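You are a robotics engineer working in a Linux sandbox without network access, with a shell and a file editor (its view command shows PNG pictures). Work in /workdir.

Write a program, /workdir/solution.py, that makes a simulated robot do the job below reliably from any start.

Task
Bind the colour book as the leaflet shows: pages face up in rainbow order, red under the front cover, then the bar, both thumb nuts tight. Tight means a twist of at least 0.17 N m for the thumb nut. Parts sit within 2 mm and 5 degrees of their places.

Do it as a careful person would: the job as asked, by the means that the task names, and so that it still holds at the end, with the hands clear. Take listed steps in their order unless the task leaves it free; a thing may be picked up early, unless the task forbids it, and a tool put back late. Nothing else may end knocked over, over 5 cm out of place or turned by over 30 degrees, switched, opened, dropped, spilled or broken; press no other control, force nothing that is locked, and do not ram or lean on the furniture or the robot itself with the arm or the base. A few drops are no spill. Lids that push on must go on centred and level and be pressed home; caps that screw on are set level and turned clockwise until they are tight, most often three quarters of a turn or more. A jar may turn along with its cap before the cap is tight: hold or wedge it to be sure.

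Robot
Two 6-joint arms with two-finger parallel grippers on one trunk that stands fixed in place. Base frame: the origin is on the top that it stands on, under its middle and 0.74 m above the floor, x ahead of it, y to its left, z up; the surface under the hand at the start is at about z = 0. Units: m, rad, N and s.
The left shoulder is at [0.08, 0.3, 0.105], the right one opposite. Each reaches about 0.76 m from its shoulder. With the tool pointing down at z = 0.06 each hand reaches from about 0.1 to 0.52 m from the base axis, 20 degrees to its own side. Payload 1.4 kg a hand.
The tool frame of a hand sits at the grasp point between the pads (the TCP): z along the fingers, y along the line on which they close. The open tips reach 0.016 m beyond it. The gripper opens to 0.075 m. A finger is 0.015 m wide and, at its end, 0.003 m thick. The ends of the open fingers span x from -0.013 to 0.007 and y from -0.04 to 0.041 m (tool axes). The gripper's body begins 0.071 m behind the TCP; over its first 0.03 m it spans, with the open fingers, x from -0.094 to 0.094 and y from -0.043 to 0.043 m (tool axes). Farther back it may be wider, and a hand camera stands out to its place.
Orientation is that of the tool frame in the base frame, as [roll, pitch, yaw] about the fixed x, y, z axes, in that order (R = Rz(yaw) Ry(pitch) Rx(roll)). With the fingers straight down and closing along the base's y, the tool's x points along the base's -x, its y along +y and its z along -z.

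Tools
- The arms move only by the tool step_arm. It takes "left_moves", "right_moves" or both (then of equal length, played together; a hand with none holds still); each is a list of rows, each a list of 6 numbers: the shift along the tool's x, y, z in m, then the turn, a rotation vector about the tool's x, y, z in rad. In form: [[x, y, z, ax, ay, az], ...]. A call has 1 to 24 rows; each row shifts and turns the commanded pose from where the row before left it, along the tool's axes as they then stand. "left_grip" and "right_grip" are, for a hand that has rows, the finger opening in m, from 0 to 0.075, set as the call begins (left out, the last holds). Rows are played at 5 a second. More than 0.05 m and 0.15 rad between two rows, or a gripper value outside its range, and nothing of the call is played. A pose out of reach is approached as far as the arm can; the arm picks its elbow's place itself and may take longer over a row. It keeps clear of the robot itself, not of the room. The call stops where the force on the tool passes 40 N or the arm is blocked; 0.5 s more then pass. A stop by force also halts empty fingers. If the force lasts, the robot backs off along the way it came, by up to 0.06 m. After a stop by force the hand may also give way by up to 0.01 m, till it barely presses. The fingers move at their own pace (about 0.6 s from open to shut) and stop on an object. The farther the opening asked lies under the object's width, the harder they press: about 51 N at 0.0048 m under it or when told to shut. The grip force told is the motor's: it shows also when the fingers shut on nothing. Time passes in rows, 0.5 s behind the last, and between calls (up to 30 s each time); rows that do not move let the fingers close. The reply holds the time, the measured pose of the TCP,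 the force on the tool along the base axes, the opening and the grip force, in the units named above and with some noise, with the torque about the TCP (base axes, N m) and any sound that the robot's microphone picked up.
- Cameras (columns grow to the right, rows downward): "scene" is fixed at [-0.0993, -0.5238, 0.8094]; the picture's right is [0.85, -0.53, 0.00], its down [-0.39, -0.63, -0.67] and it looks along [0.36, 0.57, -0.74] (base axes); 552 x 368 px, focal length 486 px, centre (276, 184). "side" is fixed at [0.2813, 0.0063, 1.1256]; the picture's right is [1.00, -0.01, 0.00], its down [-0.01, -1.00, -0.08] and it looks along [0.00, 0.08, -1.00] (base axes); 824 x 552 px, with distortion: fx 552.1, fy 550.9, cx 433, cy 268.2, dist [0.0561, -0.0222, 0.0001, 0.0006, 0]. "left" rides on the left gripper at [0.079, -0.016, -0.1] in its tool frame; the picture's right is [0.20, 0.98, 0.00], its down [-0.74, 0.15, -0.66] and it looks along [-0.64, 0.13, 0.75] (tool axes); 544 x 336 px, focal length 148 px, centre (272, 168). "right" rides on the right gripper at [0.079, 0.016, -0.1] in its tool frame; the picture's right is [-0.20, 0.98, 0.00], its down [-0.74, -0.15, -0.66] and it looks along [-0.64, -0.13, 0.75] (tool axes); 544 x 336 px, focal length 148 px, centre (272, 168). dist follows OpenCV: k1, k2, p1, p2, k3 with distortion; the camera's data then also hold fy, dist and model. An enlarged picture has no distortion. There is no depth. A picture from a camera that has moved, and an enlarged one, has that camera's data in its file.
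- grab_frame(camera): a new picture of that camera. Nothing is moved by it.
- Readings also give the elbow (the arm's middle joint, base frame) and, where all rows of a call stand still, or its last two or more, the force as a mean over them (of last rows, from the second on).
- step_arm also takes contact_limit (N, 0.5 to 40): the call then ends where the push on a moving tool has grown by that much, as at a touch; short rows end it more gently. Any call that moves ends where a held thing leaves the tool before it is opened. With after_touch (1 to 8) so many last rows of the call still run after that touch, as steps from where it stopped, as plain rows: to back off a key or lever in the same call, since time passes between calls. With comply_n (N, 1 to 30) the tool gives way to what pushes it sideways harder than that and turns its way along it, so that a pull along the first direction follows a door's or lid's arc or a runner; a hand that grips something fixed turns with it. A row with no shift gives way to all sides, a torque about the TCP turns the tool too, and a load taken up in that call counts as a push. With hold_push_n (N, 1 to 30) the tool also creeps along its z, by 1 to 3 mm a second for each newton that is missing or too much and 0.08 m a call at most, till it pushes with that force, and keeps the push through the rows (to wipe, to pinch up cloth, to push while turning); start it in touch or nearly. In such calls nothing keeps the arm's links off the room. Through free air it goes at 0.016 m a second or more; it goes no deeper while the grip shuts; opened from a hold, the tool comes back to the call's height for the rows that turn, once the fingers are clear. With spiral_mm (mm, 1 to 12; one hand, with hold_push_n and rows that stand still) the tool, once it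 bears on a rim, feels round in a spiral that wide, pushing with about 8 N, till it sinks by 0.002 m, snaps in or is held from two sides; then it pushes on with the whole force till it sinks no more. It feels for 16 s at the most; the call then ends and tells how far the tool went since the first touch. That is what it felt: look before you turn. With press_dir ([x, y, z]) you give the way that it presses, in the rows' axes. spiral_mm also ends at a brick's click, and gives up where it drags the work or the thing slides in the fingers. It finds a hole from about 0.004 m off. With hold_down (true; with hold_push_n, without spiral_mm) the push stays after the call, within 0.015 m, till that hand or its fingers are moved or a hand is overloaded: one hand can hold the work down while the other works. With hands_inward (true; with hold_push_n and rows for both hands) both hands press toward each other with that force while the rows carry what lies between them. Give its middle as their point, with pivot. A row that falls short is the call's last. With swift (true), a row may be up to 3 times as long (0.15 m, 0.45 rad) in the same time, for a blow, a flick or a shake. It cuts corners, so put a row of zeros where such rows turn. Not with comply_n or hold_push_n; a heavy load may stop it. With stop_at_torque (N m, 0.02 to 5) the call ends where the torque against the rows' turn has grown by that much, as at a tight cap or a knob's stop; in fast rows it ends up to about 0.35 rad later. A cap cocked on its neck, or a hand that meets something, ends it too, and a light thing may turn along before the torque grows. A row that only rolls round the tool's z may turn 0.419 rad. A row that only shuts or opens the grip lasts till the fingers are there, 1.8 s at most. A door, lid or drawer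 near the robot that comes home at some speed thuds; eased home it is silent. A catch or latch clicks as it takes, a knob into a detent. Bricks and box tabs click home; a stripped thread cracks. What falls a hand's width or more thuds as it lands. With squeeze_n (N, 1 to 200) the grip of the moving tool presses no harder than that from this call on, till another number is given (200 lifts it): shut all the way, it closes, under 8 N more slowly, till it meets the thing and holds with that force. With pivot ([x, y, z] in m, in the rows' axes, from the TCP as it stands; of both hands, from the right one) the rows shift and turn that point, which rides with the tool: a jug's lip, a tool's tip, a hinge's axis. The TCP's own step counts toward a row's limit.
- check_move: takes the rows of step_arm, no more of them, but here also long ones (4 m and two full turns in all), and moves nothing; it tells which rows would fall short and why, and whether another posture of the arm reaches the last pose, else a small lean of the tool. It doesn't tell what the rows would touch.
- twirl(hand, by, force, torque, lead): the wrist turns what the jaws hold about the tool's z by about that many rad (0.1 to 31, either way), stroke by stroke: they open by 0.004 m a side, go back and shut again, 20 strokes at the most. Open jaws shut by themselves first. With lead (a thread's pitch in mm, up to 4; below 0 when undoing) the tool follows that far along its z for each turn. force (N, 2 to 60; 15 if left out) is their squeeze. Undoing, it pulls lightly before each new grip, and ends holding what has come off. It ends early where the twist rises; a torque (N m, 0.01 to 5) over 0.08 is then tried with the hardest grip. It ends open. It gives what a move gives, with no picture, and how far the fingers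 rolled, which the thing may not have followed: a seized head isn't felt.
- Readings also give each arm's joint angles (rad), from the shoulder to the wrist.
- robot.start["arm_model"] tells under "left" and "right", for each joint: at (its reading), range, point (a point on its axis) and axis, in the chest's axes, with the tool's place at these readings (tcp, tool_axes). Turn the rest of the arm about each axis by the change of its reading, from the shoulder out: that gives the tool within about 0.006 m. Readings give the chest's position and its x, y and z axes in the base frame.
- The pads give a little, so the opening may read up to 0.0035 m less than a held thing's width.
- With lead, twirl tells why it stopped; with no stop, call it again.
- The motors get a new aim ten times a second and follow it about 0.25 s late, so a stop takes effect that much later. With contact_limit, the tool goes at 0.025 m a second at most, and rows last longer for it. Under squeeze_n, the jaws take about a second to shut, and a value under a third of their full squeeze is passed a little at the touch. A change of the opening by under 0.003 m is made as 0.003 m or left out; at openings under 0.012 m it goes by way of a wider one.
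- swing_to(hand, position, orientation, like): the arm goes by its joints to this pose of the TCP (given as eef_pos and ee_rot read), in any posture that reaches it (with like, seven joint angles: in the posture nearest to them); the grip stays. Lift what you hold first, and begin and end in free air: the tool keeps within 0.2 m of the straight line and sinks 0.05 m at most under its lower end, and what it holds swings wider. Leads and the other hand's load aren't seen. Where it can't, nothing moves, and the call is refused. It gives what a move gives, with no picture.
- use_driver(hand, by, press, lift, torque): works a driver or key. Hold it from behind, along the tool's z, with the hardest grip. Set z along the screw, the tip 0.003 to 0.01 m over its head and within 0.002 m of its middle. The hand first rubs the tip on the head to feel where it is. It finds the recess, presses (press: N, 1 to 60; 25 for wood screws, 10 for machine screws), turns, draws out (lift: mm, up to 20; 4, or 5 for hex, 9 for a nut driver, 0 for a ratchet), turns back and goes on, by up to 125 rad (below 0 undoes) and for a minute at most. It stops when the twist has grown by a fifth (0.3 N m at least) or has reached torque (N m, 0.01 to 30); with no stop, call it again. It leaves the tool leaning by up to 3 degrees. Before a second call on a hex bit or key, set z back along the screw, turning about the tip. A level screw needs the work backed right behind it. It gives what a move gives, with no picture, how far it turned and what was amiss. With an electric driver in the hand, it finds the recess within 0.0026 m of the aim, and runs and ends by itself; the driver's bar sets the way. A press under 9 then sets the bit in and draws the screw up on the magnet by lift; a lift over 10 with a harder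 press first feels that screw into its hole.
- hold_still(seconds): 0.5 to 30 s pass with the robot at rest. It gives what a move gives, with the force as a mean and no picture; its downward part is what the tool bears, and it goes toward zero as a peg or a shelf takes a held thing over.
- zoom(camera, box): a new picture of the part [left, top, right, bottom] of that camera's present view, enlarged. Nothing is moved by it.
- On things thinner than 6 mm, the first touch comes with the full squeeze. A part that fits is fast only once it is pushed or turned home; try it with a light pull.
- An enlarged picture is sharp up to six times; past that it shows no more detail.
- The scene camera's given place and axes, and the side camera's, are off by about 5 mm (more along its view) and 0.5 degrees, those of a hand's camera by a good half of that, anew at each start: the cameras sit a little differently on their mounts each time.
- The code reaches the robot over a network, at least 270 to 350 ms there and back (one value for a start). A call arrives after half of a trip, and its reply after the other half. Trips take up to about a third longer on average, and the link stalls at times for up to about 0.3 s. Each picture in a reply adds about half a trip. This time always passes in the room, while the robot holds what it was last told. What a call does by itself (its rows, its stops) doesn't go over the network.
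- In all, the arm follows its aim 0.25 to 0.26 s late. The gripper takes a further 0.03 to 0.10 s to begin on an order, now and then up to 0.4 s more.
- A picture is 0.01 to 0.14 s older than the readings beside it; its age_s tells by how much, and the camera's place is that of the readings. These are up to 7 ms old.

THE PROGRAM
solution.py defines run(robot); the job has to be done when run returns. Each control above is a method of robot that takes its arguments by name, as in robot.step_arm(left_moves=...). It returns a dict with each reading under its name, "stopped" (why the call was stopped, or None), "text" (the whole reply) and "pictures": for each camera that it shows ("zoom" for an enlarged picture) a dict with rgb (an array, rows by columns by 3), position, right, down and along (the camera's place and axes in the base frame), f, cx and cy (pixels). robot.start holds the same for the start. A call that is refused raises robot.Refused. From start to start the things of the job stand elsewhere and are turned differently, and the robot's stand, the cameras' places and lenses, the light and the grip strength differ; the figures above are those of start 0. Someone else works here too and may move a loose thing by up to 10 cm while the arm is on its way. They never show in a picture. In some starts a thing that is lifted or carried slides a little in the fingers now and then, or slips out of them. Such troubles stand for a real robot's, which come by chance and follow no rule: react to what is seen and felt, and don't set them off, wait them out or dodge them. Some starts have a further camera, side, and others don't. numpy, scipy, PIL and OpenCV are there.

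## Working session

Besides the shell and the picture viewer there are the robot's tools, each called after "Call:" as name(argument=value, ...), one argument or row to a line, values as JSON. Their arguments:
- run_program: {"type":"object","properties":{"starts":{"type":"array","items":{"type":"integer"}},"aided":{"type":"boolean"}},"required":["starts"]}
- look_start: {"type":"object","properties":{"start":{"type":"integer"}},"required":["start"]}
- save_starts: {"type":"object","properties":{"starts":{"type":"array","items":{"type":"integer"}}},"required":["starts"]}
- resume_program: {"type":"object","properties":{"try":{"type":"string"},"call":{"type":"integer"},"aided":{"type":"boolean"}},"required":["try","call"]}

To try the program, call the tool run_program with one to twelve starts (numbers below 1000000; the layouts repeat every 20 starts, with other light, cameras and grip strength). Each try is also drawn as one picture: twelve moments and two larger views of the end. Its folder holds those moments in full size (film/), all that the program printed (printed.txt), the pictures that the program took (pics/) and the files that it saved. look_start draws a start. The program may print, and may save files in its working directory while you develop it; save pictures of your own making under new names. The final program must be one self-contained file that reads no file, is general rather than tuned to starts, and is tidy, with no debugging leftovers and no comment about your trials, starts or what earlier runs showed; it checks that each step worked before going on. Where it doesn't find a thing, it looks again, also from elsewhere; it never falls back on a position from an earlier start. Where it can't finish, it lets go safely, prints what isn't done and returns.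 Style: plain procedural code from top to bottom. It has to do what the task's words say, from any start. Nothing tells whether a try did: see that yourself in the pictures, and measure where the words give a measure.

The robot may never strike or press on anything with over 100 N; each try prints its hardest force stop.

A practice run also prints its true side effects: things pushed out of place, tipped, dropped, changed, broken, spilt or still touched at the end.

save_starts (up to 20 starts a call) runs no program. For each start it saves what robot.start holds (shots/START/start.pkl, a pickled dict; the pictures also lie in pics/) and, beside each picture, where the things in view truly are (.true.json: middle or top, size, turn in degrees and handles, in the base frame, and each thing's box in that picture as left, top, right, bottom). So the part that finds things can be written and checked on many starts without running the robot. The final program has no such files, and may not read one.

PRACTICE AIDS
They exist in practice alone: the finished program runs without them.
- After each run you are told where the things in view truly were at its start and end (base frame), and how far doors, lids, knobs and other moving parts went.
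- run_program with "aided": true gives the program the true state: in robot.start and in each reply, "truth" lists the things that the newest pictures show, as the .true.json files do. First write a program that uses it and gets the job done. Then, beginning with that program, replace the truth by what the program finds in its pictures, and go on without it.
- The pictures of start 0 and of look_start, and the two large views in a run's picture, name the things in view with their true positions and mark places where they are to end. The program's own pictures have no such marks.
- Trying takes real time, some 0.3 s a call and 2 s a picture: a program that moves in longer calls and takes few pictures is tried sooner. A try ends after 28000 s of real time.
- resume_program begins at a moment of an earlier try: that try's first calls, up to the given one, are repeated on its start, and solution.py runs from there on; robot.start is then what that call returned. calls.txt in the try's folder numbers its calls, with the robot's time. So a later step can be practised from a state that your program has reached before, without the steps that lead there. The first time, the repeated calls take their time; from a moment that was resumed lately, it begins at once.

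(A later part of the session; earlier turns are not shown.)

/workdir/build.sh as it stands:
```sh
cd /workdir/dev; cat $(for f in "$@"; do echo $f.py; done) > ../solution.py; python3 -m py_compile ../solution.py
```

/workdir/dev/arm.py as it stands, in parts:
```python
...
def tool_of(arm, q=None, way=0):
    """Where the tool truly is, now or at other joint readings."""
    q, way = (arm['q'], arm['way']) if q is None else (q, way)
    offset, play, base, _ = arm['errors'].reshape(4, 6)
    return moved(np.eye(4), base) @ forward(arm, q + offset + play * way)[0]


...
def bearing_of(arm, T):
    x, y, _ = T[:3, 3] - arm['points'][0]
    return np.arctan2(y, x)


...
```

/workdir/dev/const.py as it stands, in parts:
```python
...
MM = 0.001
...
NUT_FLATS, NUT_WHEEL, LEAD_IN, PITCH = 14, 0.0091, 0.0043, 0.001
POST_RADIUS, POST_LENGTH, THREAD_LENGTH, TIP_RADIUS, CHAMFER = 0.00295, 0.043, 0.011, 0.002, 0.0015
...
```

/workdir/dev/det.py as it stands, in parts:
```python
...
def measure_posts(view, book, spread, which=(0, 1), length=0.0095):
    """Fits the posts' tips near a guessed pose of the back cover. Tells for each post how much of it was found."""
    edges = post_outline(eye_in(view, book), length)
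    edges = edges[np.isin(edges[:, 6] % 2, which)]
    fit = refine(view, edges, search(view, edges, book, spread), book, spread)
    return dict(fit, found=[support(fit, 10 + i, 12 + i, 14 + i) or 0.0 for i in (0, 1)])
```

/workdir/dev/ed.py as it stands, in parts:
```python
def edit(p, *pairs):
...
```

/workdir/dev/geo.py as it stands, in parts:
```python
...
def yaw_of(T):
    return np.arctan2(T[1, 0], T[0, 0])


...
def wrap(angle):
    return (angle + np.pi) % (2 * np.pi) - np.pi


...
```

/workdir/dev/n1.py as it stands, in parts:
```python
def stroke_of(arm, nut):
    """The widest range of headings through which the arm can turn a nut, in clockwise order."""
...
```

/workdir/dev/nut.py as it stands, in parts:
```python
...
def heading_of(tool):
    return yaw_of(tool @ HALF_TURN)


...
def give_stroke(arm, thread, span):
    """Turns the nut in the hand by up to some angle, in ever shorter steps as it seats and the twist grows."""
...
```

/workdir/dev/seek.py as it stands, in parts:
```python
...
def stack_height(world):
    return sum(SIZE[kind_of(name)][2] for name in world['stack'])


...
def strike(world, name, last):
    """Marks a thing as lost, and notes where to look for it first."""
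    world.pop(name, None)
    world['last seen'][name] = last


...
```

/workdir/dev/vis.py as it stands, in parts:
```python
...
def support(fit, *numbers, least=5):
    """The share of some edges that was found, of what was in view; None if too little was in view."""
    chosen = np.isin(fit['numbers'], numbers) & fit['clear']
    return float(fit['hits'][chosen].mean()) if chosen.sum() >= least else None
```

```bash
cd /workdir; cat dev/seek.py dev/det.py
```

```text
# ---------------------------------------------------------------- keeping track of things
# The world holds where each loose part was last seen, the pose of the back cover as 'book', and what is on it.

def inspect(arm, kind, guess, spread=NEAR):
    """A close look at a part that lies near a guessed pose."""
    return measure(past_load(arm, look(arm, solid_of(kind, guess), 12)), kind, guess, spread)


def stack_height(world):
    return sum(SIZE[kind_of(name)][2] for name in world['stack'])


def seat(book, kind, height, post=0):
    """The pose of a part that sits on the posts, its underside at some height over the back cover."""
    x, y, _ = holes('back cover')[post] - holes(kind)[post * (kind != 'nut')]
    return book @ shift(x, y, height + SIZE[kind][2])


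def tips_of(book):
    return apply(book, holes('back cover') + [0, 0, POST_LENGTH])


def top_of(world):
    """The kind of the book's top layer, and its pose on the back cover."""
    kind = kind_of(world['stack'][-1]) if world['stack'] else 'back cover'
    return kind, seat(np.eye(4), kind, stack_height(world) - SIZE[kind][2])


def measure_top(arm, world, book, spread):
    """A close look at the book's top layer, past the nuts that are on it."""
    kind, top = top_of(world)
    view = past_load(arm, look(arm, np.vstack([solid_of(kind, book @ top), tips_of(book)]), 12))
    nuts = [solid_of('nut', seat(book, 'nut', stack_height(world) + 0.004, post)) for post in world['nuts on']]
    return measure(without(view, nuts), kind, book @ top, spread, turnable=False)


def inspect_book(arm, world, book, spread=NEAR):
    """A close look at the book: fits its top layer, then its bare posts. Gives both fits, or None."""
    top = measure_top(arm, world, book, spread)
    if not sound(top, 0.4, 0.65):
        return None
    bare = [post for post in (0, 1) if post not in world['nuts on']]
    guess = levelled(top['pose']) @ inv(top_of(world)[1])
    if not bare:
        return top, dict(pose=guess)
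    posts = measure_posts(top['view'], guess, np.array([MM, MM, 0.7 * MM, 0.006, 0.006, 0.01]), bare)
    return (top, posts) if min(posts['found'][post] for post in bare) > 0.4 else None


def upright(book):
    """The back cover's pose, made level without moving the posts' tips."""
    return level(tips_of(book).mean(0), yaw_of(book)) @ shift(0, -HOLE_Y, -POST_LENGTH)


def note_book(world, book):
    """Enters where the book stands and how it is turned. Its height stays, since only a touch tells that well."""
    world['book'] = level([*upright(book)[:2, 3], world['book height']], yaw_of(book))


def covers(kind, T, point):
    return (np.abs(apply(inv(T), point)[:2]) < np.array(SIZE[kind][:2]) / 2 + 0.004).all()


def scan(arm, world, kinds):
    """The parts of some kinds that show from where the hand is, each confirmed in a close look."""
    view, found = past_load(arm, look(arm)), []
    for kind in kinds:
        height = SIZE['back cover'][2] + stack_height(world) if kind == 'book' else 0.012
        shape = 'page' if kind == 'book' else kind
        for guess in candidates(view, shape, height, 9 if shape == 'page' else 5):
            if any(covers(fit['kind'], fit['pose'], guess[:3, 3]) for fit in found):
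                continue
            rough = measure(view, shape, guess, ROUGH)
            if not sound(rough, 0.15, 0.5):
                continue
            if kind == 'book' or (kind == 'page' and not world['stack'] and navy(rough['colour'])):
                for way_round in (np.eye(4), HALF_TURN):
                    book = rough['pose'] @ way_round @ shift(z=-stack_height(world))
                    fits = inspect_book(arm, world, book, ROUGH)
                    if fits:
                        found.append(dict(fits[0], book=fits[1]['pose']))
                        break
                if fits or kind == 'book':
                    continue
            if (support(rough, 4) or 0) < 0.6 if kind == 'nut' else rough['holes'] < 0.03:
                continue
            fit = inspect(arm, kind, rough['pose'], ROUGH)
            if kind == 'page' and nearest_colour(fit['colour'], world['colours']) == 'front cover':
                fit = measure(fit['view'], 'front cover', fit['pose'], NEAR)
            if genuine(fit):
                found.append(fit)
    return found


def genuine(fit):
    """Whether a fit shows a part of the kit, and not some other outline."""
    if fit['kind'] == 'nut':
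        return sound(fit) and (support(fit, 4) or 0) > 0.65 and 15 < fit['colour'][0] < 70
    return sound(fit) and fit['holes'] > 0.08 and (support(fit, 4, 5) or 0) > 0.45


def survey(arm, world):
    """Looks over the arm's side of the table, and calibrates the arm by what it sees."""
    mounted = False
    for place in VIEWPOINTS[:SURVEYED]:
        if travel(arm, viewpoint(arm, *place)):
            mounted = mounted or calibrate_mount(arm)
            for fit in scan(arm, world, ('page', 'bar', 'nut')):
                note_sighting(arm, fit)
            calibrate(arm)
    park(arm)


def name_marks(arms, world):
    """Enters what the surveys found in the world, and tells the pages apart by their colours."""
    marks = []
    for mark in sorted((mark for arm in arms for mark in arm['marks']), key=lambda mark: -len(mark['colours'])):
        if all(distance(mark['pose'], other['pose']) > 0.022 for other in marks):
            marks.append(mark)
    for kind, names in (('back cover', ['book']), ('bar', ['bar']), ('nut', NUTS)):
        world.update(zip(names, (mark['pose'] for mark in marks if mark['kind'] == kind)))
    sheets = [mark for mark in marks if mark['kind'] in ('page', 'front cover')]
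    world['boards'] = [mark['pose'] for mark in sheets]
    if sheets:
        costs = np.array([[np.median([colour_gap(colour, reference) for colour in mark['colours']])
                           for reference in HUE_AND_SATURATION.values()] for mark in sheets])
        for row, column in zip(*linear_sum_assignment(costs ** 2)):
            name, seen = list(HUE_AND_SATURATION)[column], sheets[row]['colours']
            world[name] = sheets[row]['pose']
            world['colours'][name] = min(seen, key=lambda one: sum(colour_gap(one, other) for other in seen))


def is_part(fit, world, name):
    """Whether a fit shows the loose part of that name."""
    if kind_of(name) in ('bar', 'nut'):
        taken = tips_of(world['book'])[world['nuts on']] if world['nuts on'] else []
        return all(norm(tip - fit['pose'][:3, 3]) > 0.02 for tip in taken)
    return 'book' not in fit and nearest_colour(fit['colour'], world['colours']) == name


def strike(world, name, last):
    """Marks a thing as lost, and notes where to look for it first."""
    world.pop(name, None)
    world['last seen'][name] = last


def find(arms, world, name):
    """Looks for a part or the book, first round where it last was. Enters it in the world if it is found."""
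    kind = 'book' if name == 'book' else 'page' if name == 'front cover' else kind_of(name)
    places = [(arm, viewpoint(arm, *place)) for place in VIEWPOINTS for arm in arms]
    if name in world['last seen']:
        places.sort(key=lambda place: distance(place[1], world['last seen'][name]))
    for arm, T in places:
        make_way(arms, arm)
        if not travel(arm, T):
            continue
        for fit in scan(arm, world, [kind]):
            if name == 'book' or is_part(fit, world, name):
                if name == 'book':
                    note_book(world, fit['book'])
                else:
                    world[name] = resting(fit['pose'])
                return True
    return False


def resting(T):
    return levelled(T) if tilt_of(T) < 3.5 * DEG else T


# ---------------------------------------------------------------- finding parts

def candidates(view, kind, height, count):
    """Level poses at which a part's outline shows in the picture, laid flat as seen from above."""
    cell = (1.0 if kind == 'nut' else 1.5) * MM
    centre = view['camera'][:2, 3] + 0.13 * view['camera'][:2, 2]
    xs, ys = (np.arange(c - 0.26, c + 0.26, cell) for c in centre)
    ground = np.dstack([*np.meshgrid(xs, ys), np.full((len(ys), len(xs)), height)])
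    uv = project(view, ground)
    clear = cv2.erode(sample(view['clear'], uv), np.ones((3, 3)))
    field = cv2.GaussianBlur(edge_field(sample(view['image'], uv)) * clear[..., None], (0, 0), 1.5) * 3.75
    edges = outline(kind, np.array([0, 0, 1.0]))
    edges = edges[edges[:, 6] != 1] if kind == 'nut' else edges[edges[:, 6] < 4]
    yaws = [0.0] if kind == 'nut' else np.arange(-90, 90, 3) * DEG
    r = int(np.abs(edges[:, :2]).max() * 1.1 / cell) + 2
    scores = []
    for yaw in yaws:
        col, row = (apply(level([0, 0, 0], yaw), edges[:, :3])[:, :2] / cell + r).round().astype(int).T
        angle = 2 * (np.arctan2(edges[:, 4], edges[:, 3]) + yaw + np.pi / 2)
        kernel = np.zeros((2, 2 * r + 1, 2 * r + 1), np.float32)
        kernel[:, row, col] = np.array([np.cos(angle), np.sin(angle)]) / len(edges)
        scores.append(sum(cv2.filter2D(field[..., i], -1, kernel[i], borderType=cv2.BORDER_CONSTANT)
                          for i in range(2)))
    best, which = np.max(scores, 0), np.argmax(scores, 0)
    peaks = np.argwhere((best == cv2.dilate(best, np.ones((11, 11)))) & (best > 0.22))
    peaks = sorted(map(tuple, peaks), key=lambda at: -best[at])[:count]
    return [level(ground[at], yaws[which[at]]) for at in peaks]


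def colours_at(view, T, points):
    uv = project(view, apply(T, points))
    return sample(view['rgb'], uv)[sample(view['clear'], uv) > 0.99]


def hole_contrast(view, kind, T):
    """How plainly the less plain of a part's holes shows at a pose."""
    contrasts = []
    for centre in holes(kind):
        inner, outer = (colours_at(view, T, arc(centre, r, 0, 12)[:, :3]) for r in (1.8 * MM, 6.2 * MM))
        if min(len(inner), len(outer)) > 8:
            around = np.median(outer, 0)
            contrasts.append((norm(inner - around, axis=1).mean() - norm(outer - around, axis=1).mean())
                             / (norm(around) + 40))
    return min(contrasts, default=0.0)


def face_colour(view, kind, T):
    """Hue in degrees, saturation and brightness of the plain strip that carries the holes."""
    if kind == 'nut':
        points = arc([0, 0, 0], 8 * MM, 0, 24)[:, :3]
    else:
        xs = np.r_[-0.069, -0.062, np.linspace(-0.036, 0.036, 9), 0.062, 0.069]
        points = np.array([[x, holes(kind)[0, 1] + y, 0] for x in xs for y in (-4 * MM, 4 * MM)])
    colours = colours_at(view, T, points)
    colour = np.median(colours, 0) if len(colours) else np.zeros(3)
    return cv2.cvtColor(colour.reshape(1, 1, 3).astype(np.float32) / 255, cv2.COLOR_RGB2HSV)[0, 0]


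def colour_gap(a, b):
    return np.hypot(wrap((a[0] - b[0]) * DEG) / (30 * DEG) * (a[1] + b[1]), 3 * (a[1] - b[1]))


def nearest_colour(colour, colours):
    return min(colours, key=lambda name: colour_gap(colour, colours[name]))


def navy(colour):
    return 205 < colour[0] < 262 and colour[2] < 0.55


def measure(view, kind, guess, spread, turnable=True):
    """Fits a part near a guessed pose. A page is turned end for end if its holes show on the other side."""
    spread = np.r_[spread[:5], 0.2] if kind == 'nut' else spread
    edges = outline(kind, eye_in(view, guess))
    T = search(view, edges if kind in ('nut', 'bar') else edges[edges[:, 6] < 4], guess, spread)
    if turnable and kind in ('page', 'front cover'):
        if hole_contrast(view, kind, T @ HALF_TURN) > hole_contrast(view, kind, T) + 0.04:
            T, guess = T @ HALF_TURN, guess @ HALF_TURN
    fit = refine(view, outline(kind, eye_in(view, T)), T, guess, spread)
    sides = [support(fit, i, least=8) for i in range(2 if kind == 'nut' else 4)]
    return dict(fit, kind=kind, view=view, sides=sorted(side for side in sides if side is not None),
                holes=hole_contrast(view, kind, fit['pose']), colour=face_colour(view, kind, fit['pose']))


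def sound(fit, least=0.5, mean=0.75):
    """Whether enough of a part's outline was found to rely on the fit."""
    sides = fit['sides']
    return len(sides) >= (2 if fit['kind'] == 'nut' else 3) and sides[0] >= least and np.mean(sides) >= mean


def measure_posts(view, book, spread, which=(0, 1), length=0.0095):
    """Fits the posts' tips near a guessed pose of the back cover. Tells for each post how much of it was found."""
    edges = post_outline(eye_in(view, book), length)
    edges = edges[np.isin(edges[:, 6] % 2, which)]
    fit = refine(view, edges, search(view, edges, book, spread), book, spread)
    return dict(fit, found=[support(fit, 10 + i, 12 + i, 14 + i) or 0.0 for i in (0, 1)])
```

```bash
cd /workdir; cat dev/vis.py; cat dev/embed.py dev/stat.py dev/show.sh dev/load.py; nproc; ls runs
```

```text
# ---------------------------------------------------------------- outlines
# A part's frame sits in the middle of its top face: x along it, y toward its holes, z up.
# An outline is an array of rows: a point, the edge's direction there, the number of the edge.

def line(a, b, number, step=3 * MM):
    a, b = np.array(a, float), np.array(b, float)
    n = max(2, int(norm(b - a) / step))
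    t = (np.arange(n)[:, None] + 0.5) / n
    return np.c_[a + t * (b - a), np.tile((b - a) / norm(b - a), (n, 1)), np.full(n, number)]


def arc(centre, radius, number, n=14, middle=0.0, span=2 * np.pi):
    a = middle + span * ((np.arange(n) + 0.5) / n - 0.5)
    c, s, z = np.cos(a), np.sin(a), np.zeros(n)
    return np.c_[np.c_[c, s, z] * radius + centre, -s, c, z, z + number]


def kind_of(name):
    return name if name in SIZE else name.split()[-1]


def symmetries(kind):
    """The turns that leave a part as it is."""
    n = {'bar': 2, 'nut': NUT_FLATS}.get(kind, 1)
    return [level([0, 0, 0], 2 * np.pi * i / n) for i in range(n)]


def holes(kind):
    if kind == 'nut':
        return np.zeros((1, 3))
    y = 0.0 if kind == 'bar' else HOLE_Y
    return np.array([[-HOLE_X, y, 0], [HOLE_X, y, 0]])


def outline(kind, eye):
    """The edges of a part as seen from a point in its frame."""
    length, width, height = SIZE[kind]
    if kind == 'nut':
        corners = arc([0, 0, 0], width / 2, 0, NUT_FLATS, np.pi / 2)[:, :3]
        edges = [arc([0, 0, 0], BORE_RADIUS, 4, 12)]
        for a, b in zip(corners, np.roll(corners, -1, axis=0)):
            edges.append(line(a, b, 0, 1.8 * MM))
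            if (eye - (a + b) / 2) @ (a + b) > 0.2 * norm(eye[:2]) * width:
                edges.append(line(a - [0, 0, NUT_WHEEL], b - [0, 0, NUT_WHEEL], 1, 1.8 * MM))
        return np.vstack(edges)
    corners = np.array([[-1, -1], [1, -1], [1, 1], [-1, 1], [-1, -1]]) * [length / 2, width / 2]
    edges = []
    for i in range(4):
        a, b = corners[i], corners[i + 1]
        z = -height if (b - a)[1] * (eye[0] - a[0]) > (b - a)[0] * (eye[1] - a[1]) else 0
        edges.append(line([*a, z], [*b, z], i, (2 if i % 2 else 4) * MM))
    if kind != 'back cover':
        edges += [arc(centre, HOLE_RADIUS, 4 + i) for i, centre in enumerate(holes(kind))]
    return np.vstack(edges)


def post_outline(eye, length):
    """The edges of some length of the posts' tips, as seen from a point in the back cover's frame."""
    edges = []
    for i, foot in enumerate(holes('back cover')):
        tip = foot + [0, 0, POST_LENGTH]
        to_eye = eye - tip
        across = np.cross([0, 0, 1], to_eye) / norm(to_eye[:2]) * POST_RADIUS
        shoulder, away = tip - [0, 0, CHAMFER], np.arctan2(-to_eye[1], -to_eye[0])
        edges.append(arc(tip, TIP_RADIUS, 10 + i, 20))
        steep = (POST_RADIUS - TIP_RADIUS) * to_eye[2] / (CHAMFER * norm(to_eye[:2]))
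        hidden = np.arccos(min(1.0, steep))
        edges += [arc(shoulder, POST_RADIUS, 12 + i, 8 if hidden < 0.8 else 2, away + side * (hidden + np.pi / 2) / 2,
                      np.pi / 2 - hidden) for side in (-1, 1)]
        edges += [line(shoulder + across * side, tip + across * side - [0, 0, length], 14 + i, 0.9 * MM)
                  for side in (-1, 1) if length > 2 * CHAMFER]
    return np.vstack(edges)


def solid_of(kind, T):
    length, width, height = SIZE[kind]
    if kind == 'nut':
        rim = arc([0, 0, 0], width / 2, 0, 16)[:, :2]
    else:
        rim = [(x * length / 2, y * width / 2) for x in (-1, 1) for y in (-1, 1)]
    return apply(T, [[x, y, z] for x, y in rim for z in (0, -height)])


def finger_outline(width):
    corners = FINGER + [0, width / 2, 0]
    return [corners * [1, side, 1] for side in (-1, 1)]


# ---------------------------------------------------------------- pictures

def camera_of(picture):
    U, _, V = np.linalg.svd(np.c_[picture['right'], picture['down'], picture['along']])
    return pose(U @ V, picture['position'])


def project(view, X):
    P = apply(inv(view['camera']), X)
    return P[..., :2] / np.maximum(P[..., 2:], 0.005) * view['f'] + view['centre']


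def sample(image, uv):
    flat = uv.reshape(-1, uv.shape[-2], 2).astype(np.float32).clip(-9999, 9999)
    out = cv2.remap(image, flat, None, cv2.INTER_LINEAR)
    return out.reshape(uv.shape[:-1] + image.shape[2:])


def make_view(picture, camera, tool=None, width=0.0):
    """A picture with the pose of its camera, and the part of it that the gripper leaves clear."""
    rgb = np.asarray(picture['rgb'], np.float32)
    view = dict(rgb=rgb, camera=camera, tool=tool, f=picture['f'], fields={},
                centre=np.array([picture['cx'], picture['cy']]) - 0.5)
    view['image'] = cv2.GaussianBlur(rgb @ OPPONENT, (0, 0), 0.7)
    view['clear'] = np.pad(np.ones(np.subtract(rgb.shape[:2], 4), np.float32), 2)
    return view if tool is None else without(view, [apply(tool, solid) for solid in finger_outline(width) + [PALM]])


def without(view, solids, margin=3):
    """The same view, less what some convex solids hide."""
    hidden = np.zeros(view['clear'].shape, np.uint8)
    for solid in solids:
        corners = project(view, solid).clip(-9999, 9999).round().astype(np.int32)
        cv2.fillPoly(hidden, [cv2.convexHull(corners)], 1)
    hidden = cv2.dilate(hidden, np.ones((2 * margin + 1, 2 * margin + 1)))
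    return dict(view, clear=view['clear'] * (1 - hidden), fields={})


def through_hole(view, kind, T, hole):
    """The same view, less all that doesn't show through one hole of a part."""
    clear = view['clear']
    for z in (0, -SIZE[kind][2]):
        rim = project(view, apply(T, arc(holes(kind)[hole] + [0, 0, z], HOLE_RADIUS - 0.3 * MM, 0, 24)[:, :3]))
        clear = clear * cv2.fillPoly(np.zeros_like(clear), [rim.round().astype(np.int32)], 1)
    return dict(view, clear=clear, fields={})


def edge_field(image):
    """Thin edges as vectors of doubled angle, of length 1 where the edge is plain to see."""
    gx, gy = cv2.Sobel(image, -1, 1, 0) / 8, cv2.Sobel(image, -1, 0, 1) / 8
    z = ((gx + 1j * gy) ** 2).sum(2)
    g, angle = np.sqrt(np.abs(z)), np.angle(z) / 2
    grid = np.dstack(np.meshgrid(np.arange(g.shape[1]), np.arange(g.shape[0])))
    normal = np.dstack([np.cos(angle), np.sin(angle)])
    ridge = (g >= sample(g, grid + normal)) & (g >= sample(g, grid - normal))
    strength = ridge * g ** 2 / (g ** 2 + FAINT_EDGE ** 2)
    return (np.dstack([np.cos(2 * angle), np.sin(2 * angle)]) * strength[..., None]).astype(np.float32)


def blurred_field(view, blur):
    fields = view['fields']
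    if 0 not in fields:
        fields[0] = edge_field(view['image']) * view['clear'][..., None]
    if blur not in fields:
        fields[blur] = cv2.GaussianBlur(fields[0], (0, 0), blur) * (blur * 2.5)
    return fields[blur]


def normals_at(view, X, along):
    uv = project(view, X)
    t = project(view, X + along * 1e-4) - uv
    return uv, t[..., ::-1] * [-1, 1] / (norm(t, axis=-1, keepdims=True) + 1e-12)


def match(view, edges, T, offsets, blur):
    """How well an outline lies on the picture's edges at each of many offsets from a pose."""
    R = Rotation.from_rotvec(offsets[:, 3:]).as_matrix() @ T[:3, :3]
    X = edges[:, :3] @ R.transpose(0, 2, 1) + (T[:3, 3] + offsets[:, :3])[:, None]
    uv, n = normals_at(view, X, edges[:, 3:6] @ R.transpose(0, 2, 1))
    z = sample(blurred_field(view, blur), uv)
    fit = z[..., 0] * (n[..., 0] ** 2 - n[..., 1] ** 2) + z[..., 1] * 2 * n[..., 0] * n[..., 1]
    return (fit.clip(-0.2, 1) + 0.3 * (1 - sample(view['clear'], uv))).mean(1)


def eye_in(view, T):
    return apply(inv(T), view['camera'][:3, 3])


def pixel_size(view, T):
    return apply(inv(view['camera']), T[:3, 3])[2] / view['f']


def search(view, edges, T, spread):
    """A random search, from coarse to fine, for the pose near T that fits an outline best."""
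    rng = np.random.default_rng(0)
    spread = np.asarray(spread, float)
    reach = max(spread[:3].max(), spread[3:].max() * np.abs(edges[:, :3]).max() / 2) / pixel_size(view, T)
    offsets = rng.normal(size=(1200, 6)) * spread
    offsets[0] = 0
    for step in range(9):
        blur = min((1, 1.5, 2, 3, 4, 6), key=lambda b: abs(b - reach * 0.4 * 0.7 ** step))
        score = match(view, edges, T, offsets, blur) - 0.003 * ((offsets / (spread + 1e-9)) ** 2).sum(1)
        best = offsets[np.argsort(-score)[:30]]
        noise = (best[rng.integers(30, size=300)] - best[rng.integers(30, size=300)]) * 0.4
        noise += rng.normal(size=(300, 6)) * spread * 0.3 * 0.7 ** step
        offsets = np.vstack([best, best[rng.integers(30, size=300)] + noise])
    return moved(T, offsets[0])


def edge_hits(view, edges, T, reach):
    """For each point of an outline: its pixel, its normal, how far off the edge is, and how sure that is."""
    uv, n = normals_at(view, apply(T, edges[:, :3]), edges[:, 3:6] @ T[:3, :3].T)
    s = np.arange(-reach - 0.75, reach + 0.76, 0.25)
    across = uv[:, None] + n[:, None] * s[:, None]
    along = n[:, None, ::-1] * [-0.7, 0.7]
    profile = sum(sample(view['image'], across + k * along) for k in (-1, 0, 1)) / 3
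    g = norm(profile[:, 4:] - profile[:, :-4], axis=2)
    g, s = (g[:, :-2] + 2 * g[:, 1:-1] + g[:, 2:]) / 4, s[3:-3]
    peaks = (g[:, 1:-1] >= g[:, :-2]) & (g[:, 1:-1] >= g[:, 2:])
    k = (peaks * g[:, 1:-1] * np.exp(-0.5 * (s[1:-1] / reach * 1.5) ** 2)).argmax(1)
    rows = np.arange(len(g))
    a, b, c = g[rows, k], g[rows, k + 1], g[rows, k + 2]
    offset = s[k + 1] + 0.125 * ((a - c) / (a - 2 * b + c - 1e-6)).clip(-1, 1)
    clear = sample(view['clear'], uv) > 0.99
    return uv, n, offset, clear * peaks[rows, k] * b ** 2 / (b ** 2 + FAINT_EDGE ** 2), clear


def refine(view, edges, T, prior, spread, reaches=(3, 2, 2, 1.5)):
    """Fits an outline to a fraction of a pixel."""
    stiffness = np.diag(1 / (np.asarray(spread) + 1e-7) ** 2)
    for reach in reaches:
        uv, n, offset, weight, clear = edge_hits(view, edges, T, reach)
        J = np.array([((project(view, apply(moved(T, d), edges[:, :3])) - uv) * n).sum(1) / 1e-5
                      for d in np.eye(6) * 1e-5]).T
        d = np.zeros(6)
        for _ in range(5):
            w = weight / (1 + ((J @ d - offset) / (reach / 4)) ** 2) / EDGE_NOISE ** 2
            information = J.T @ (J * w[:, None])
            d = np.linalg.solve(information + stiffness, J.T @ (w * offset) + stiffness @ gap(prior, T))
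        T = moved(T, d)
    return dict(pose=T, information=information, numbers=edges[:, 6], clear=clear,
                hits=weight * (np.abs(J @ d - offset) < 1.0))


def support(fit, *numbers, least=5):
    """The share of some edges that was found, of what was in view; None if too little was in view."""
    chosen = np.isin(fit['numbers'], numbers) & fit['clear']
    return float(fit['hits'][chosen].mean()) if chosen.sum() >= least else None
import sys,pickle,zlib,base64
out=[]
for a in sys.argv[1:]:
    run,call=a.split(':'); S=[]
    with open(f'/workdir/runs/{run}/states.pkl','rb') as f:
        while True:
            try: S.append(pickle.load(f))
            except EOFError: break
    s=min(S,key=lambda s:abs(s['call']-int(call))); print(run,s['call'],s['clock'],s['at']); out.append(s)
open('/workdir/solution.py','a').write('_STATES = %r\n'%base64.b64encode(zlib.compress(pickle.dumps(out))))
import sys,re,glob
for run in sys.argv[1:]:
  for d in sorted(glob.glob(f'/workdir/runs/{run}*')):
    out=[];n=0
    for l in open(d+'/trace.txt'):
        w=l.split()
        if len(w)<3: continue
        if '> add_layer' in l or '> add_nut' in l: out.append('\n %s@%s/%s:'%(re.sub(r'.*\] +','',l).split()[0],w[0],w[1]))
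        elif w[2] in('tip_through_hole','tips_in_holes'): n+=1; k=w[2]=='tips_in_holes'; out+=['(blind)'] if ' None' in l else []
        elif w[2]=='lower_shoulder' and n: out.append('%s%d'%('L' if k else 'T',n)); n=0
        elif '< slide_on' in l: out.append('ok' if 'True' in l else 'FAIL'); n=0
        elif '< sight_posts' in l and 'None' in l: out.append('NOSIGHT')
        elif '> relay' in l: out.append('relay')
        elif '> find' in l: out.append('FIND')
        elif '< pick' in l and 'False' in l: out.append('NOPICK')
        elif w[2] in('STOP','SOUND'): out.append(' '.join(w[2:8]))
    print(d.split('/')[-1],' '.join(out))
grep -v -e " measure" -e "> inspect" -e "< inspect" -e " move [RL]" -e " look " /workdir/runs/$1/trace.txt | sed "s/, ('b nut', \[0.265, -0.[0-9]*, 0.012\], -*180.0, 0)//; s/'//g; s/g bar, //; s/b nut, //; s/ 0\.\([0-9]\)/ .\1/g; s/check_load [RL] = v[0-9]*/CL/; s/F\[0 0 0\]//" | cut -c6-200 | tail -n +$2 | awk '/ lag /{sub(/^ *[0-9]+ +lag/,"");l=$0;next}{print $0 l; l=""}' | tr -s ' '
import pickle, json, glob, time
for _f in ('const','geo','vis','det','arm'): exec(open(f'/workdir/dev/{_f}.py').read())
np.set_printoptions(precision=3,suppress=True,linewidth=200)
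def rpose(r,h): return pose(Rotation.from_euler('xyz',r[h+'_ee_rot']).as_matrix(),r[h+'_eef_pos'])
def draw(view,X,im=None,col=(0,255,255),k=1):
    if im is None: im=cv2.resize(view['rgb'],None,fx=k,fy=k,interpolation=cv2.INTER_CUBIC).clip(0,255).astype(np.uint8)
    for u in (project(view,X)+.5)*k-.5:
        if np.abs(u).max()<9000: cv2.circle(im,tuple(np.round(u).astype(int).tolist()),0 if k==1 else 1,col,-1)
    return im
def sheet(ims,n,f='/tmp/a.png'):
    ims=list(ims)+[np.zeros_like(ims[0])]*(-len(ims)%n)
    cv2.imwrite(f,np.vstack([np.hstack(ims[i:i+n]) for i in range(0,len(ims),n)])[:,:,::-1])
def things(s):
    th={}
    for f in glob.glob(f'/workdir/shots/{s}/pics/*.true.json'):
        for t in json.load(open(f))['things']: th[(t['name'],tuple(t['centre']))]=t
    return list(th.values())
def start_of(s): return pickle.load(open(f'/workdir/shots/{s}/start.pkl','rb'))
def review(e,width=0.053):
    v=e['view']; p=dict(rgb=v['rgb'],f=v['f'],cx=v['centre'][0]+.5,cy=v['centre'][1]+.5)
    return make_view(p,v['camera'],v['tool'],e.get('width',width))
def crop(im,u,w,h):
    u=np.round(u).astype(int); im=np.pad(im,((h,h),(w,w),(0,0))); u=np.clip(u,0,[im.shape[1]-2*w,im.shape[0]-2*h])
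    return im[u[1]:u[1]+2*h,u[0]:u[0]+2*w]
def views(run):
    out={}
    with open(f'/workdir/runs/{run}/views.pkl','rb') as f:
        while True:
            try: e=pickle.load(f)
            except EOFError: break
            out[e['id']]=e
    return out
def view_of(e):
    rgb=cv2.imdecode(e['jpg'],1).astype(np.float32)
    return dict(make_view(dict(rgb=rgb,f=e['f'],cx=e['centre'][0]+.5,cy=e['centre'][1]+.5),e['camera'],e['tool'],e['width']),q=e['q'],way=e['way'])
2
002_start1
003_start3
004_start3
005_start3
005_start4
006_start0
006_start1
006_start3
006_start8
007_start0
007_start3
007_start8
008_start0
008_start3
009_start0
009_start3
009_start5
010_start0
011_start0
011_start11
011_start3
012_start0
012_start3
013_start0
013_start3
013_start5
014_start0
014_start11
014_start3
014_start8
015_start3
016_start3
017_start11
017_start3
017_start8
018_start3
019_start3
020_start3
021_start3
022_start3
023_start3
024_start3
```

```bash
cd /workdir; cat dev/ed.py; python3 - <<'E'
import sys; sys.path.insert(0,'dev')
from ed import edit
edit('nut',
("""        thread['hardest'] = max(thread['hardest'], thread['twist'])
""",""),
("""            world['threads'][post] = {'height': POST_LENGTH - LEAD_IN - stack_height(world), 'twist': 0.0,
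                                      'hardest': 0.0, 'tight': False, 'book yaw': yaw_of(world['book'])}
            ends = stroke_of(arm, goal)[-1:]
            span = wrap(heading_of(tool_of(arm)) - bearing_of(arm, goal)) + bearing_of(arm, goal) - ends[0]
            give_stroke(arm, world['threads'][post], span)
""","""            world['threads'][post] = {'height': POST_LENGTH - LEAD_IN - stack_height(world), 'twist': 0.0,
                                      'tight': False, 'book yaw': yaw_of(world['book'])}
            for end in stroke_of(arm, goal)[-1:]:
                bearing = bearing_of(arm, goal)
                give_stroke(arm, world['threads'][post], wrap(heading_of(tool_of(arm)) - bearing) + bearing - end)
"""),
("""    if book is None:
        strike(world, 'book', before)
    return None


def clear_of_bar""","""    if book is None:
        strike(world, 'book', before)
    elif (support(measure_posts(fit['view'], book, np.array([MM, MM, 0, 0, 0, 0]), [post]), 14 + post) or 0) > 0.7:
        world['nuts on'].remove(post)
    return None


def clear_of_bar"""))
E
sh build.sh const geo vis det arm seek hand nut trace; python3 dev/embed.py 017_start3:790
```

```text
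def edit(p, *pairs):
    p='/workdir/dev/'+p+'.py'; s=open(p).read()
    for a,b in pairs:
        if isinstance(a,tuple):
            i=s.index(a[0]); a=s[i:s.index(a[1],i) if a[1] else None]
        assert s.count(a)==1,(p,a,s.count(a))
        s=s.replace(a,b)
    open(p,'w').write(s)
017_start3 790 1107.5 end
```

Call:
resume_program(
  try="017_start3",
  call=790,
)

```text
start 3: the program ran to its end; ended at 1885 s after 354 calls; force stops 0; side effects: none; picture: runs/025_start3/film.png
truly, at the start (base frame, m): back cover middle [0.337, 0.001, 0.024], turned -90.0 degrees; pink page middle [0.354, 0.223, 0.016], turned 1.0 degrees; purple page middle [0.39, -0.411, 0.016], turned 0.0 degrees; blue page middle [0.39, -0.159, 0.016], turned 0.0 degrees; green page middle [0.349, 0.391, 0.016], turned 1.0 degrees; yellow page middle [0.356, 0.139, 0.016], turned 1.0 degrees; orange page middle [0.39, -0.327, 0.016], turned 0.0 degrees; red page middle [0.351, 0.307, 0.016], turned 1.0 degrees; front cover middle [0.39, -0.243, 0.016], turned 0.0 degrees; binding bar middle [0.229, 0.212, 0.01], turned -89.0 degrees; thumb nut middle [0.265, -0.175, 0.012], turned 180.0 degrees; thumb nut middle [0.265, -0.245, 0.012], turned 180.0 degrees; right page board middle [0.35, -0.285, 0.007], turned -90.0 degrees; left page board middle [0.313, 0.264, 0.007], turned -89.0 degrees; blue t-shirt middle [0.611, 0.389, 0.036], its own corners (two of the hem, then the upper outer ends) [[0.532, 0.385, 0.005], [0.604, 0.393, 0.005], [0.66, 0.291, 0.005], [0.556, 0.466, 0.005]], the middle of its top edge [0.695, 0.367, 0.009], 21% lying open; washing basket middle [0.608, 0.38, 0.03], turned -90.0 degrees
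truly, at the end (base frame, m): back cover middle [0.33, 0.015, 0.024], turned -97.0 degrees; pink page middle [0.33, 0.015, 0.006], turned -97.0 degrees; purple page middle [0.33, 0.014, 0.009], turned -97.0 degrees; blue page middle [0.33, 0.015, 0.012], turned -97.0 degrees; green page middle [0.33, 0.014, 0.015], turned -97.0 degrees; yellow page middle [0.33, 0.015, 0.018], turned -97.0 degrees; orange page middle [0.33, 0.015, 0.021], turned -97.0 degrees; red page middle [0.33, 0.015, 0.024], turned -97.0 degrees; front cover middle [0.329, 0.015, 0.028], turned -97.0 degrees; binding bar middle [0.347, 0.013, 0.034], turned -97.0 degrees; thumb nut middle [0.353, 0.06, 0.044], turned -37.0 degrees; thumb nut middle [0.342, -0.035, 0.044], turned 115.0 degrees; right page board middle [0.35, -0.285, 0.007], turned -90.0 degrees; left page board middle [0.313, 0.264, 0.007], turned -89.0 degrees; blue t-shirt middle [0.611, 0.389, 0.036], its own corners (two of the hem, then the upper outer ends) [[0.532, 0.385, 0.005], [0.604, 0.393, 0.005], [0.66, 0.291, 0.005], [0.556, 0.466, 0.005]], the middle of its top edge [0.695, 0.367, 0.009], 21% lying open; washing basket middle [0.608, 0.38, 0.03], turned -90.0 degrees
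The book is bound.
```

```bash
cd /workdir; grep -E "STATE|give_stroke|inspect_nut|set_on|sight_tip|STOP|TEXT|screw_down|relay|find" runs/025_start3/trace.txt | cut -c1-150 | tr -s ' '; grep turn_nut runs/025_start3/trace.txt | cut -c1-110 | tr -s ' ' | awk '{print $1,$5,$7,$9,$11}' | tr '\n' ';'
```

```text
 790 1108 STATE ('add_nut', 0)
 790 1108 > relay [L R] first nut L (340.7 56.8 60.0 y-89.1 t0.0)
 800 1129 < relay = True 
 809 1151 > set_on L 0
 814 1159 sight_tip = [0.7 0.4 0. ] 
 824 1171 < set_on = True 
 826 1180 give_stroke = None span 2.98 h 5.23 twist 0.000 tight False
 829 1185 > screw_down L 0
 833 1193 inspect_nut = [(341.2 55.1 54.5 y-95.4 t0.0) 0.0052] 
 839 1212 give_stroke = None span 3.84 h 4.61 twist 0.000 tight False
 846 1225 inspect_nut = [(341.6 55.1 53.8 y-102.8 t0.0) 0.0045] 
 851 1242 give_stroke = None span 3.84 h 4.00 twist 0.020 tight False
 858 1255 inspect_nut = [(342.0 54.7 53.2 y-95.3 t0.0) 0.0039] 
 863 1272 give_stroke = None span 3.84 h 3.39 twist 0.000 tight False
 870 1285 inspect_nut = [(343.2 55.2 52.7 y-87.2 t0.0) 0.0034] 
 875 1302 give_stroke = None span 3.84 h 2.78 twist 0.010 tight False
 882 1315 inspect_nut = [(343.8 54.9 52.1 y-82.4 t0.0) 0.0027] 
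 887 1332 give_stroke = None span 3.84 h 2.17 twist 0.000 tight False
 894 1345 inspect_nut = [(343.9 54.8 51.4 y-100.2 t0.0) 0.0014] 
 900 1364 give_stroke = None span 3.84 h 1.28 twist 0.000 tight False
 907 1377 inspect_nut = [(343.6 55.6 50.8 y-94.9 t0.0) 0.0010] 
 915 1399 give_stroke = None span 3.84 h 0.67 twist 0.010 tight False
 922 1412 inspect_nut = [(344.2 56.1 50.2 y-89.4 t0.0) 0.0003] 
 932 1438 give_stroke = None span 3.84 h 0.06 twist 0.010 tight False
 939 1450 inspect_nut = [(344.4 56.4 49.7 y-81.3 t0.0) -0.0003] 
 952 1479 give_stroke = None span 3.84 h -0.54 twist 0.230 tight True
 959 1492 inspect_nut = [(344.6 57.1 49.0 y-97.7 t0.0) -0.0008] 
 959 1492 < screw_down = True 
 959 1492 STATE ('add_nut', 1)
 966 1507 > set_on R 1
 973 1514 sight_tip = [ 0.5 -0.4 0. ] 
1001 1546 < set_on = True 
1002 1550 give_stroke = None span 0.77 h 5.58 twist 0.000 tight False
1005 1556 > screw_down R 1
1008 1559 inspect_nut = [(346.6 -32.7 55.1 y-99.4 t0.0) 0.0050] 
1014 1580 give_stroke = None span 3.84 h 4.86 twist 0.015 tight False
1020 1589 inspect_nut = [(346.2 -32.3 54.6 y-94.0 t0.0) 0.0044] 
1026 1610 give_stroke = None span 3.84 h 4.25 twist 0.000 tight False
1032 1619 inspect_nut = [(346.2 -32.5 54.0 y-87.7 t0.0) 0.0037] 
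1038 1640 give_stroke = None span 3.84 h 3.63 twist -0.010 tight False
1044 1649 inspect_nut = [(346.0 -32.0 53.2 y-104.2 t0.0) 0.0031] 
1051 1673 give_stroke = None span 3.84 h 3.01 twist 0.000 tight False
1057 1681 inspect_nut = [(345.9 -32.5 52.7 y-99.4 t0.0) 0.0026] 
1063 1702 give_stroke = None span 3.84 h 2.40 twist 0.005 tight False
1069 1711 inspect_nut = [(344.9 -33.3 52.2 y-94.5 t0.0) 0.0019] 
1075 1732 give_stroke = None span 3.84 h 1.75 twist 0.000 tight False
1081 1741 inspect_nut = [(344.7 -33.3 51.3 y-85.7 t0.0) 0.0012] 
1087 1762 give_stroke = None span 3.84 h 1.11 twist 0.025 tight False
1093 1770 inspect_nut = [(344.6 -32.9 50.9 y-103.7 t0.0) 0.0006] 
1104 1800 give_stroke = None span 3.84 h 0.45 twist -0.010 tight False
1110 1808 inspect_nut = [(344.0 -33.1 50.3 y-99.3 t0.0) 0.0001] 
1122 1840 give_stroke = None span 3.84 h -0.16 twist 0.030 tight False
1128 1848 inspect_nut = [(343.2 -33.1 49.8 y-92.6 t0.0) -0.0005] 
1137 1871 give_stroke = None span 3.84 h -0.47 twist 0.256 tight True
1143 1880 inspect_nut = [(342.2 -33.8 50.1 y-103.3 t0.0) -0.0009] 
1143 1880 < screw_down = True 
826 0.0000 2.98 11 0.12;839 0.0000 3.84 11 0.12;851 0.0200 3.84 11 0.14;863 0.0000 3.84 12 0.12;875 0.0100 3.84 11 0.13;887 0.0000 3.84 12 0.12;900 0.0000 3.84 11 0.12;911 -0.0300 1.75 11 0.09;912 0.0200 2.30 11 0.14;913 -0.0500 2.84 12 0.07;914 0.0200 3.39 11 0.14;915 0.0100 3.84 12 0.13;926 -0.0200 0.55 12 0.10;927 0.0000 1.10 11 0.12;928 -0.0500 1.65 11 0.07;929 -0.0300 2.20 11 0.09;930 0.0000 2.75 11 0.12;931 0.0300 3.30 11 0.15;932 0.0100 3.81 13 0.13;943 -0.0200 0.55 12 0.10;944 -0.0400 1.10 11 0.08;945 -0.0300 1.65 11 0.09;946 0.0300 2.20 11 0.15;947 -0.0200 2.71 13 0.10;948 0.1200 3.26 11 0.24;949 0.1600 3.55 19 0.28;950 0.1800 3.70 22 0.30;951 0.2400 3.80 24 0.36;1002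 0.0000 0.77 11 0.10;1014 0.0150 3.84 11 0.13;1026 0.0000 3.84 12 0.13;1038 -0.0100 3.84 11 0.11;1051 0.0000 3.84 11 0.11;1063 0.0050 3.84 11 0.12;1075 0.0000 3.84 11 0.11;1087 0.0250 3.84 11 0.14;1098 -0.0200 0.52 13 0.09;1099 0.0050 1.07 11 0.12;1100 0.0100 1.62 11 0.13;1101 0.0000 2.17 12 0.12;1102 -0.0300 2.72 11 0.09;1103 0.0000 3.27 11 0.12;1104 -0.0100 3.82 11 0.11;1115 -0.0050 0.55 11 0.11;1116 0.0000 1.10 11 0.11;1117 -0.0200 1.65 11 0.09;1118 0.0000 2.20 11 0.11;1119 0.0400 2.75 11 0.15;1120 0.0200 3.24 14 0.13;1121 0.0000 3.77 12 0.11;1122 0.0300 3.84 11 0.14;1133 0.0250 0.51 13 0.14;1134 0.0000 1.04 13 0.12;1135 0.1000 1.59 11 0.22;1136 0.3300 1.92 18 0.45;
```

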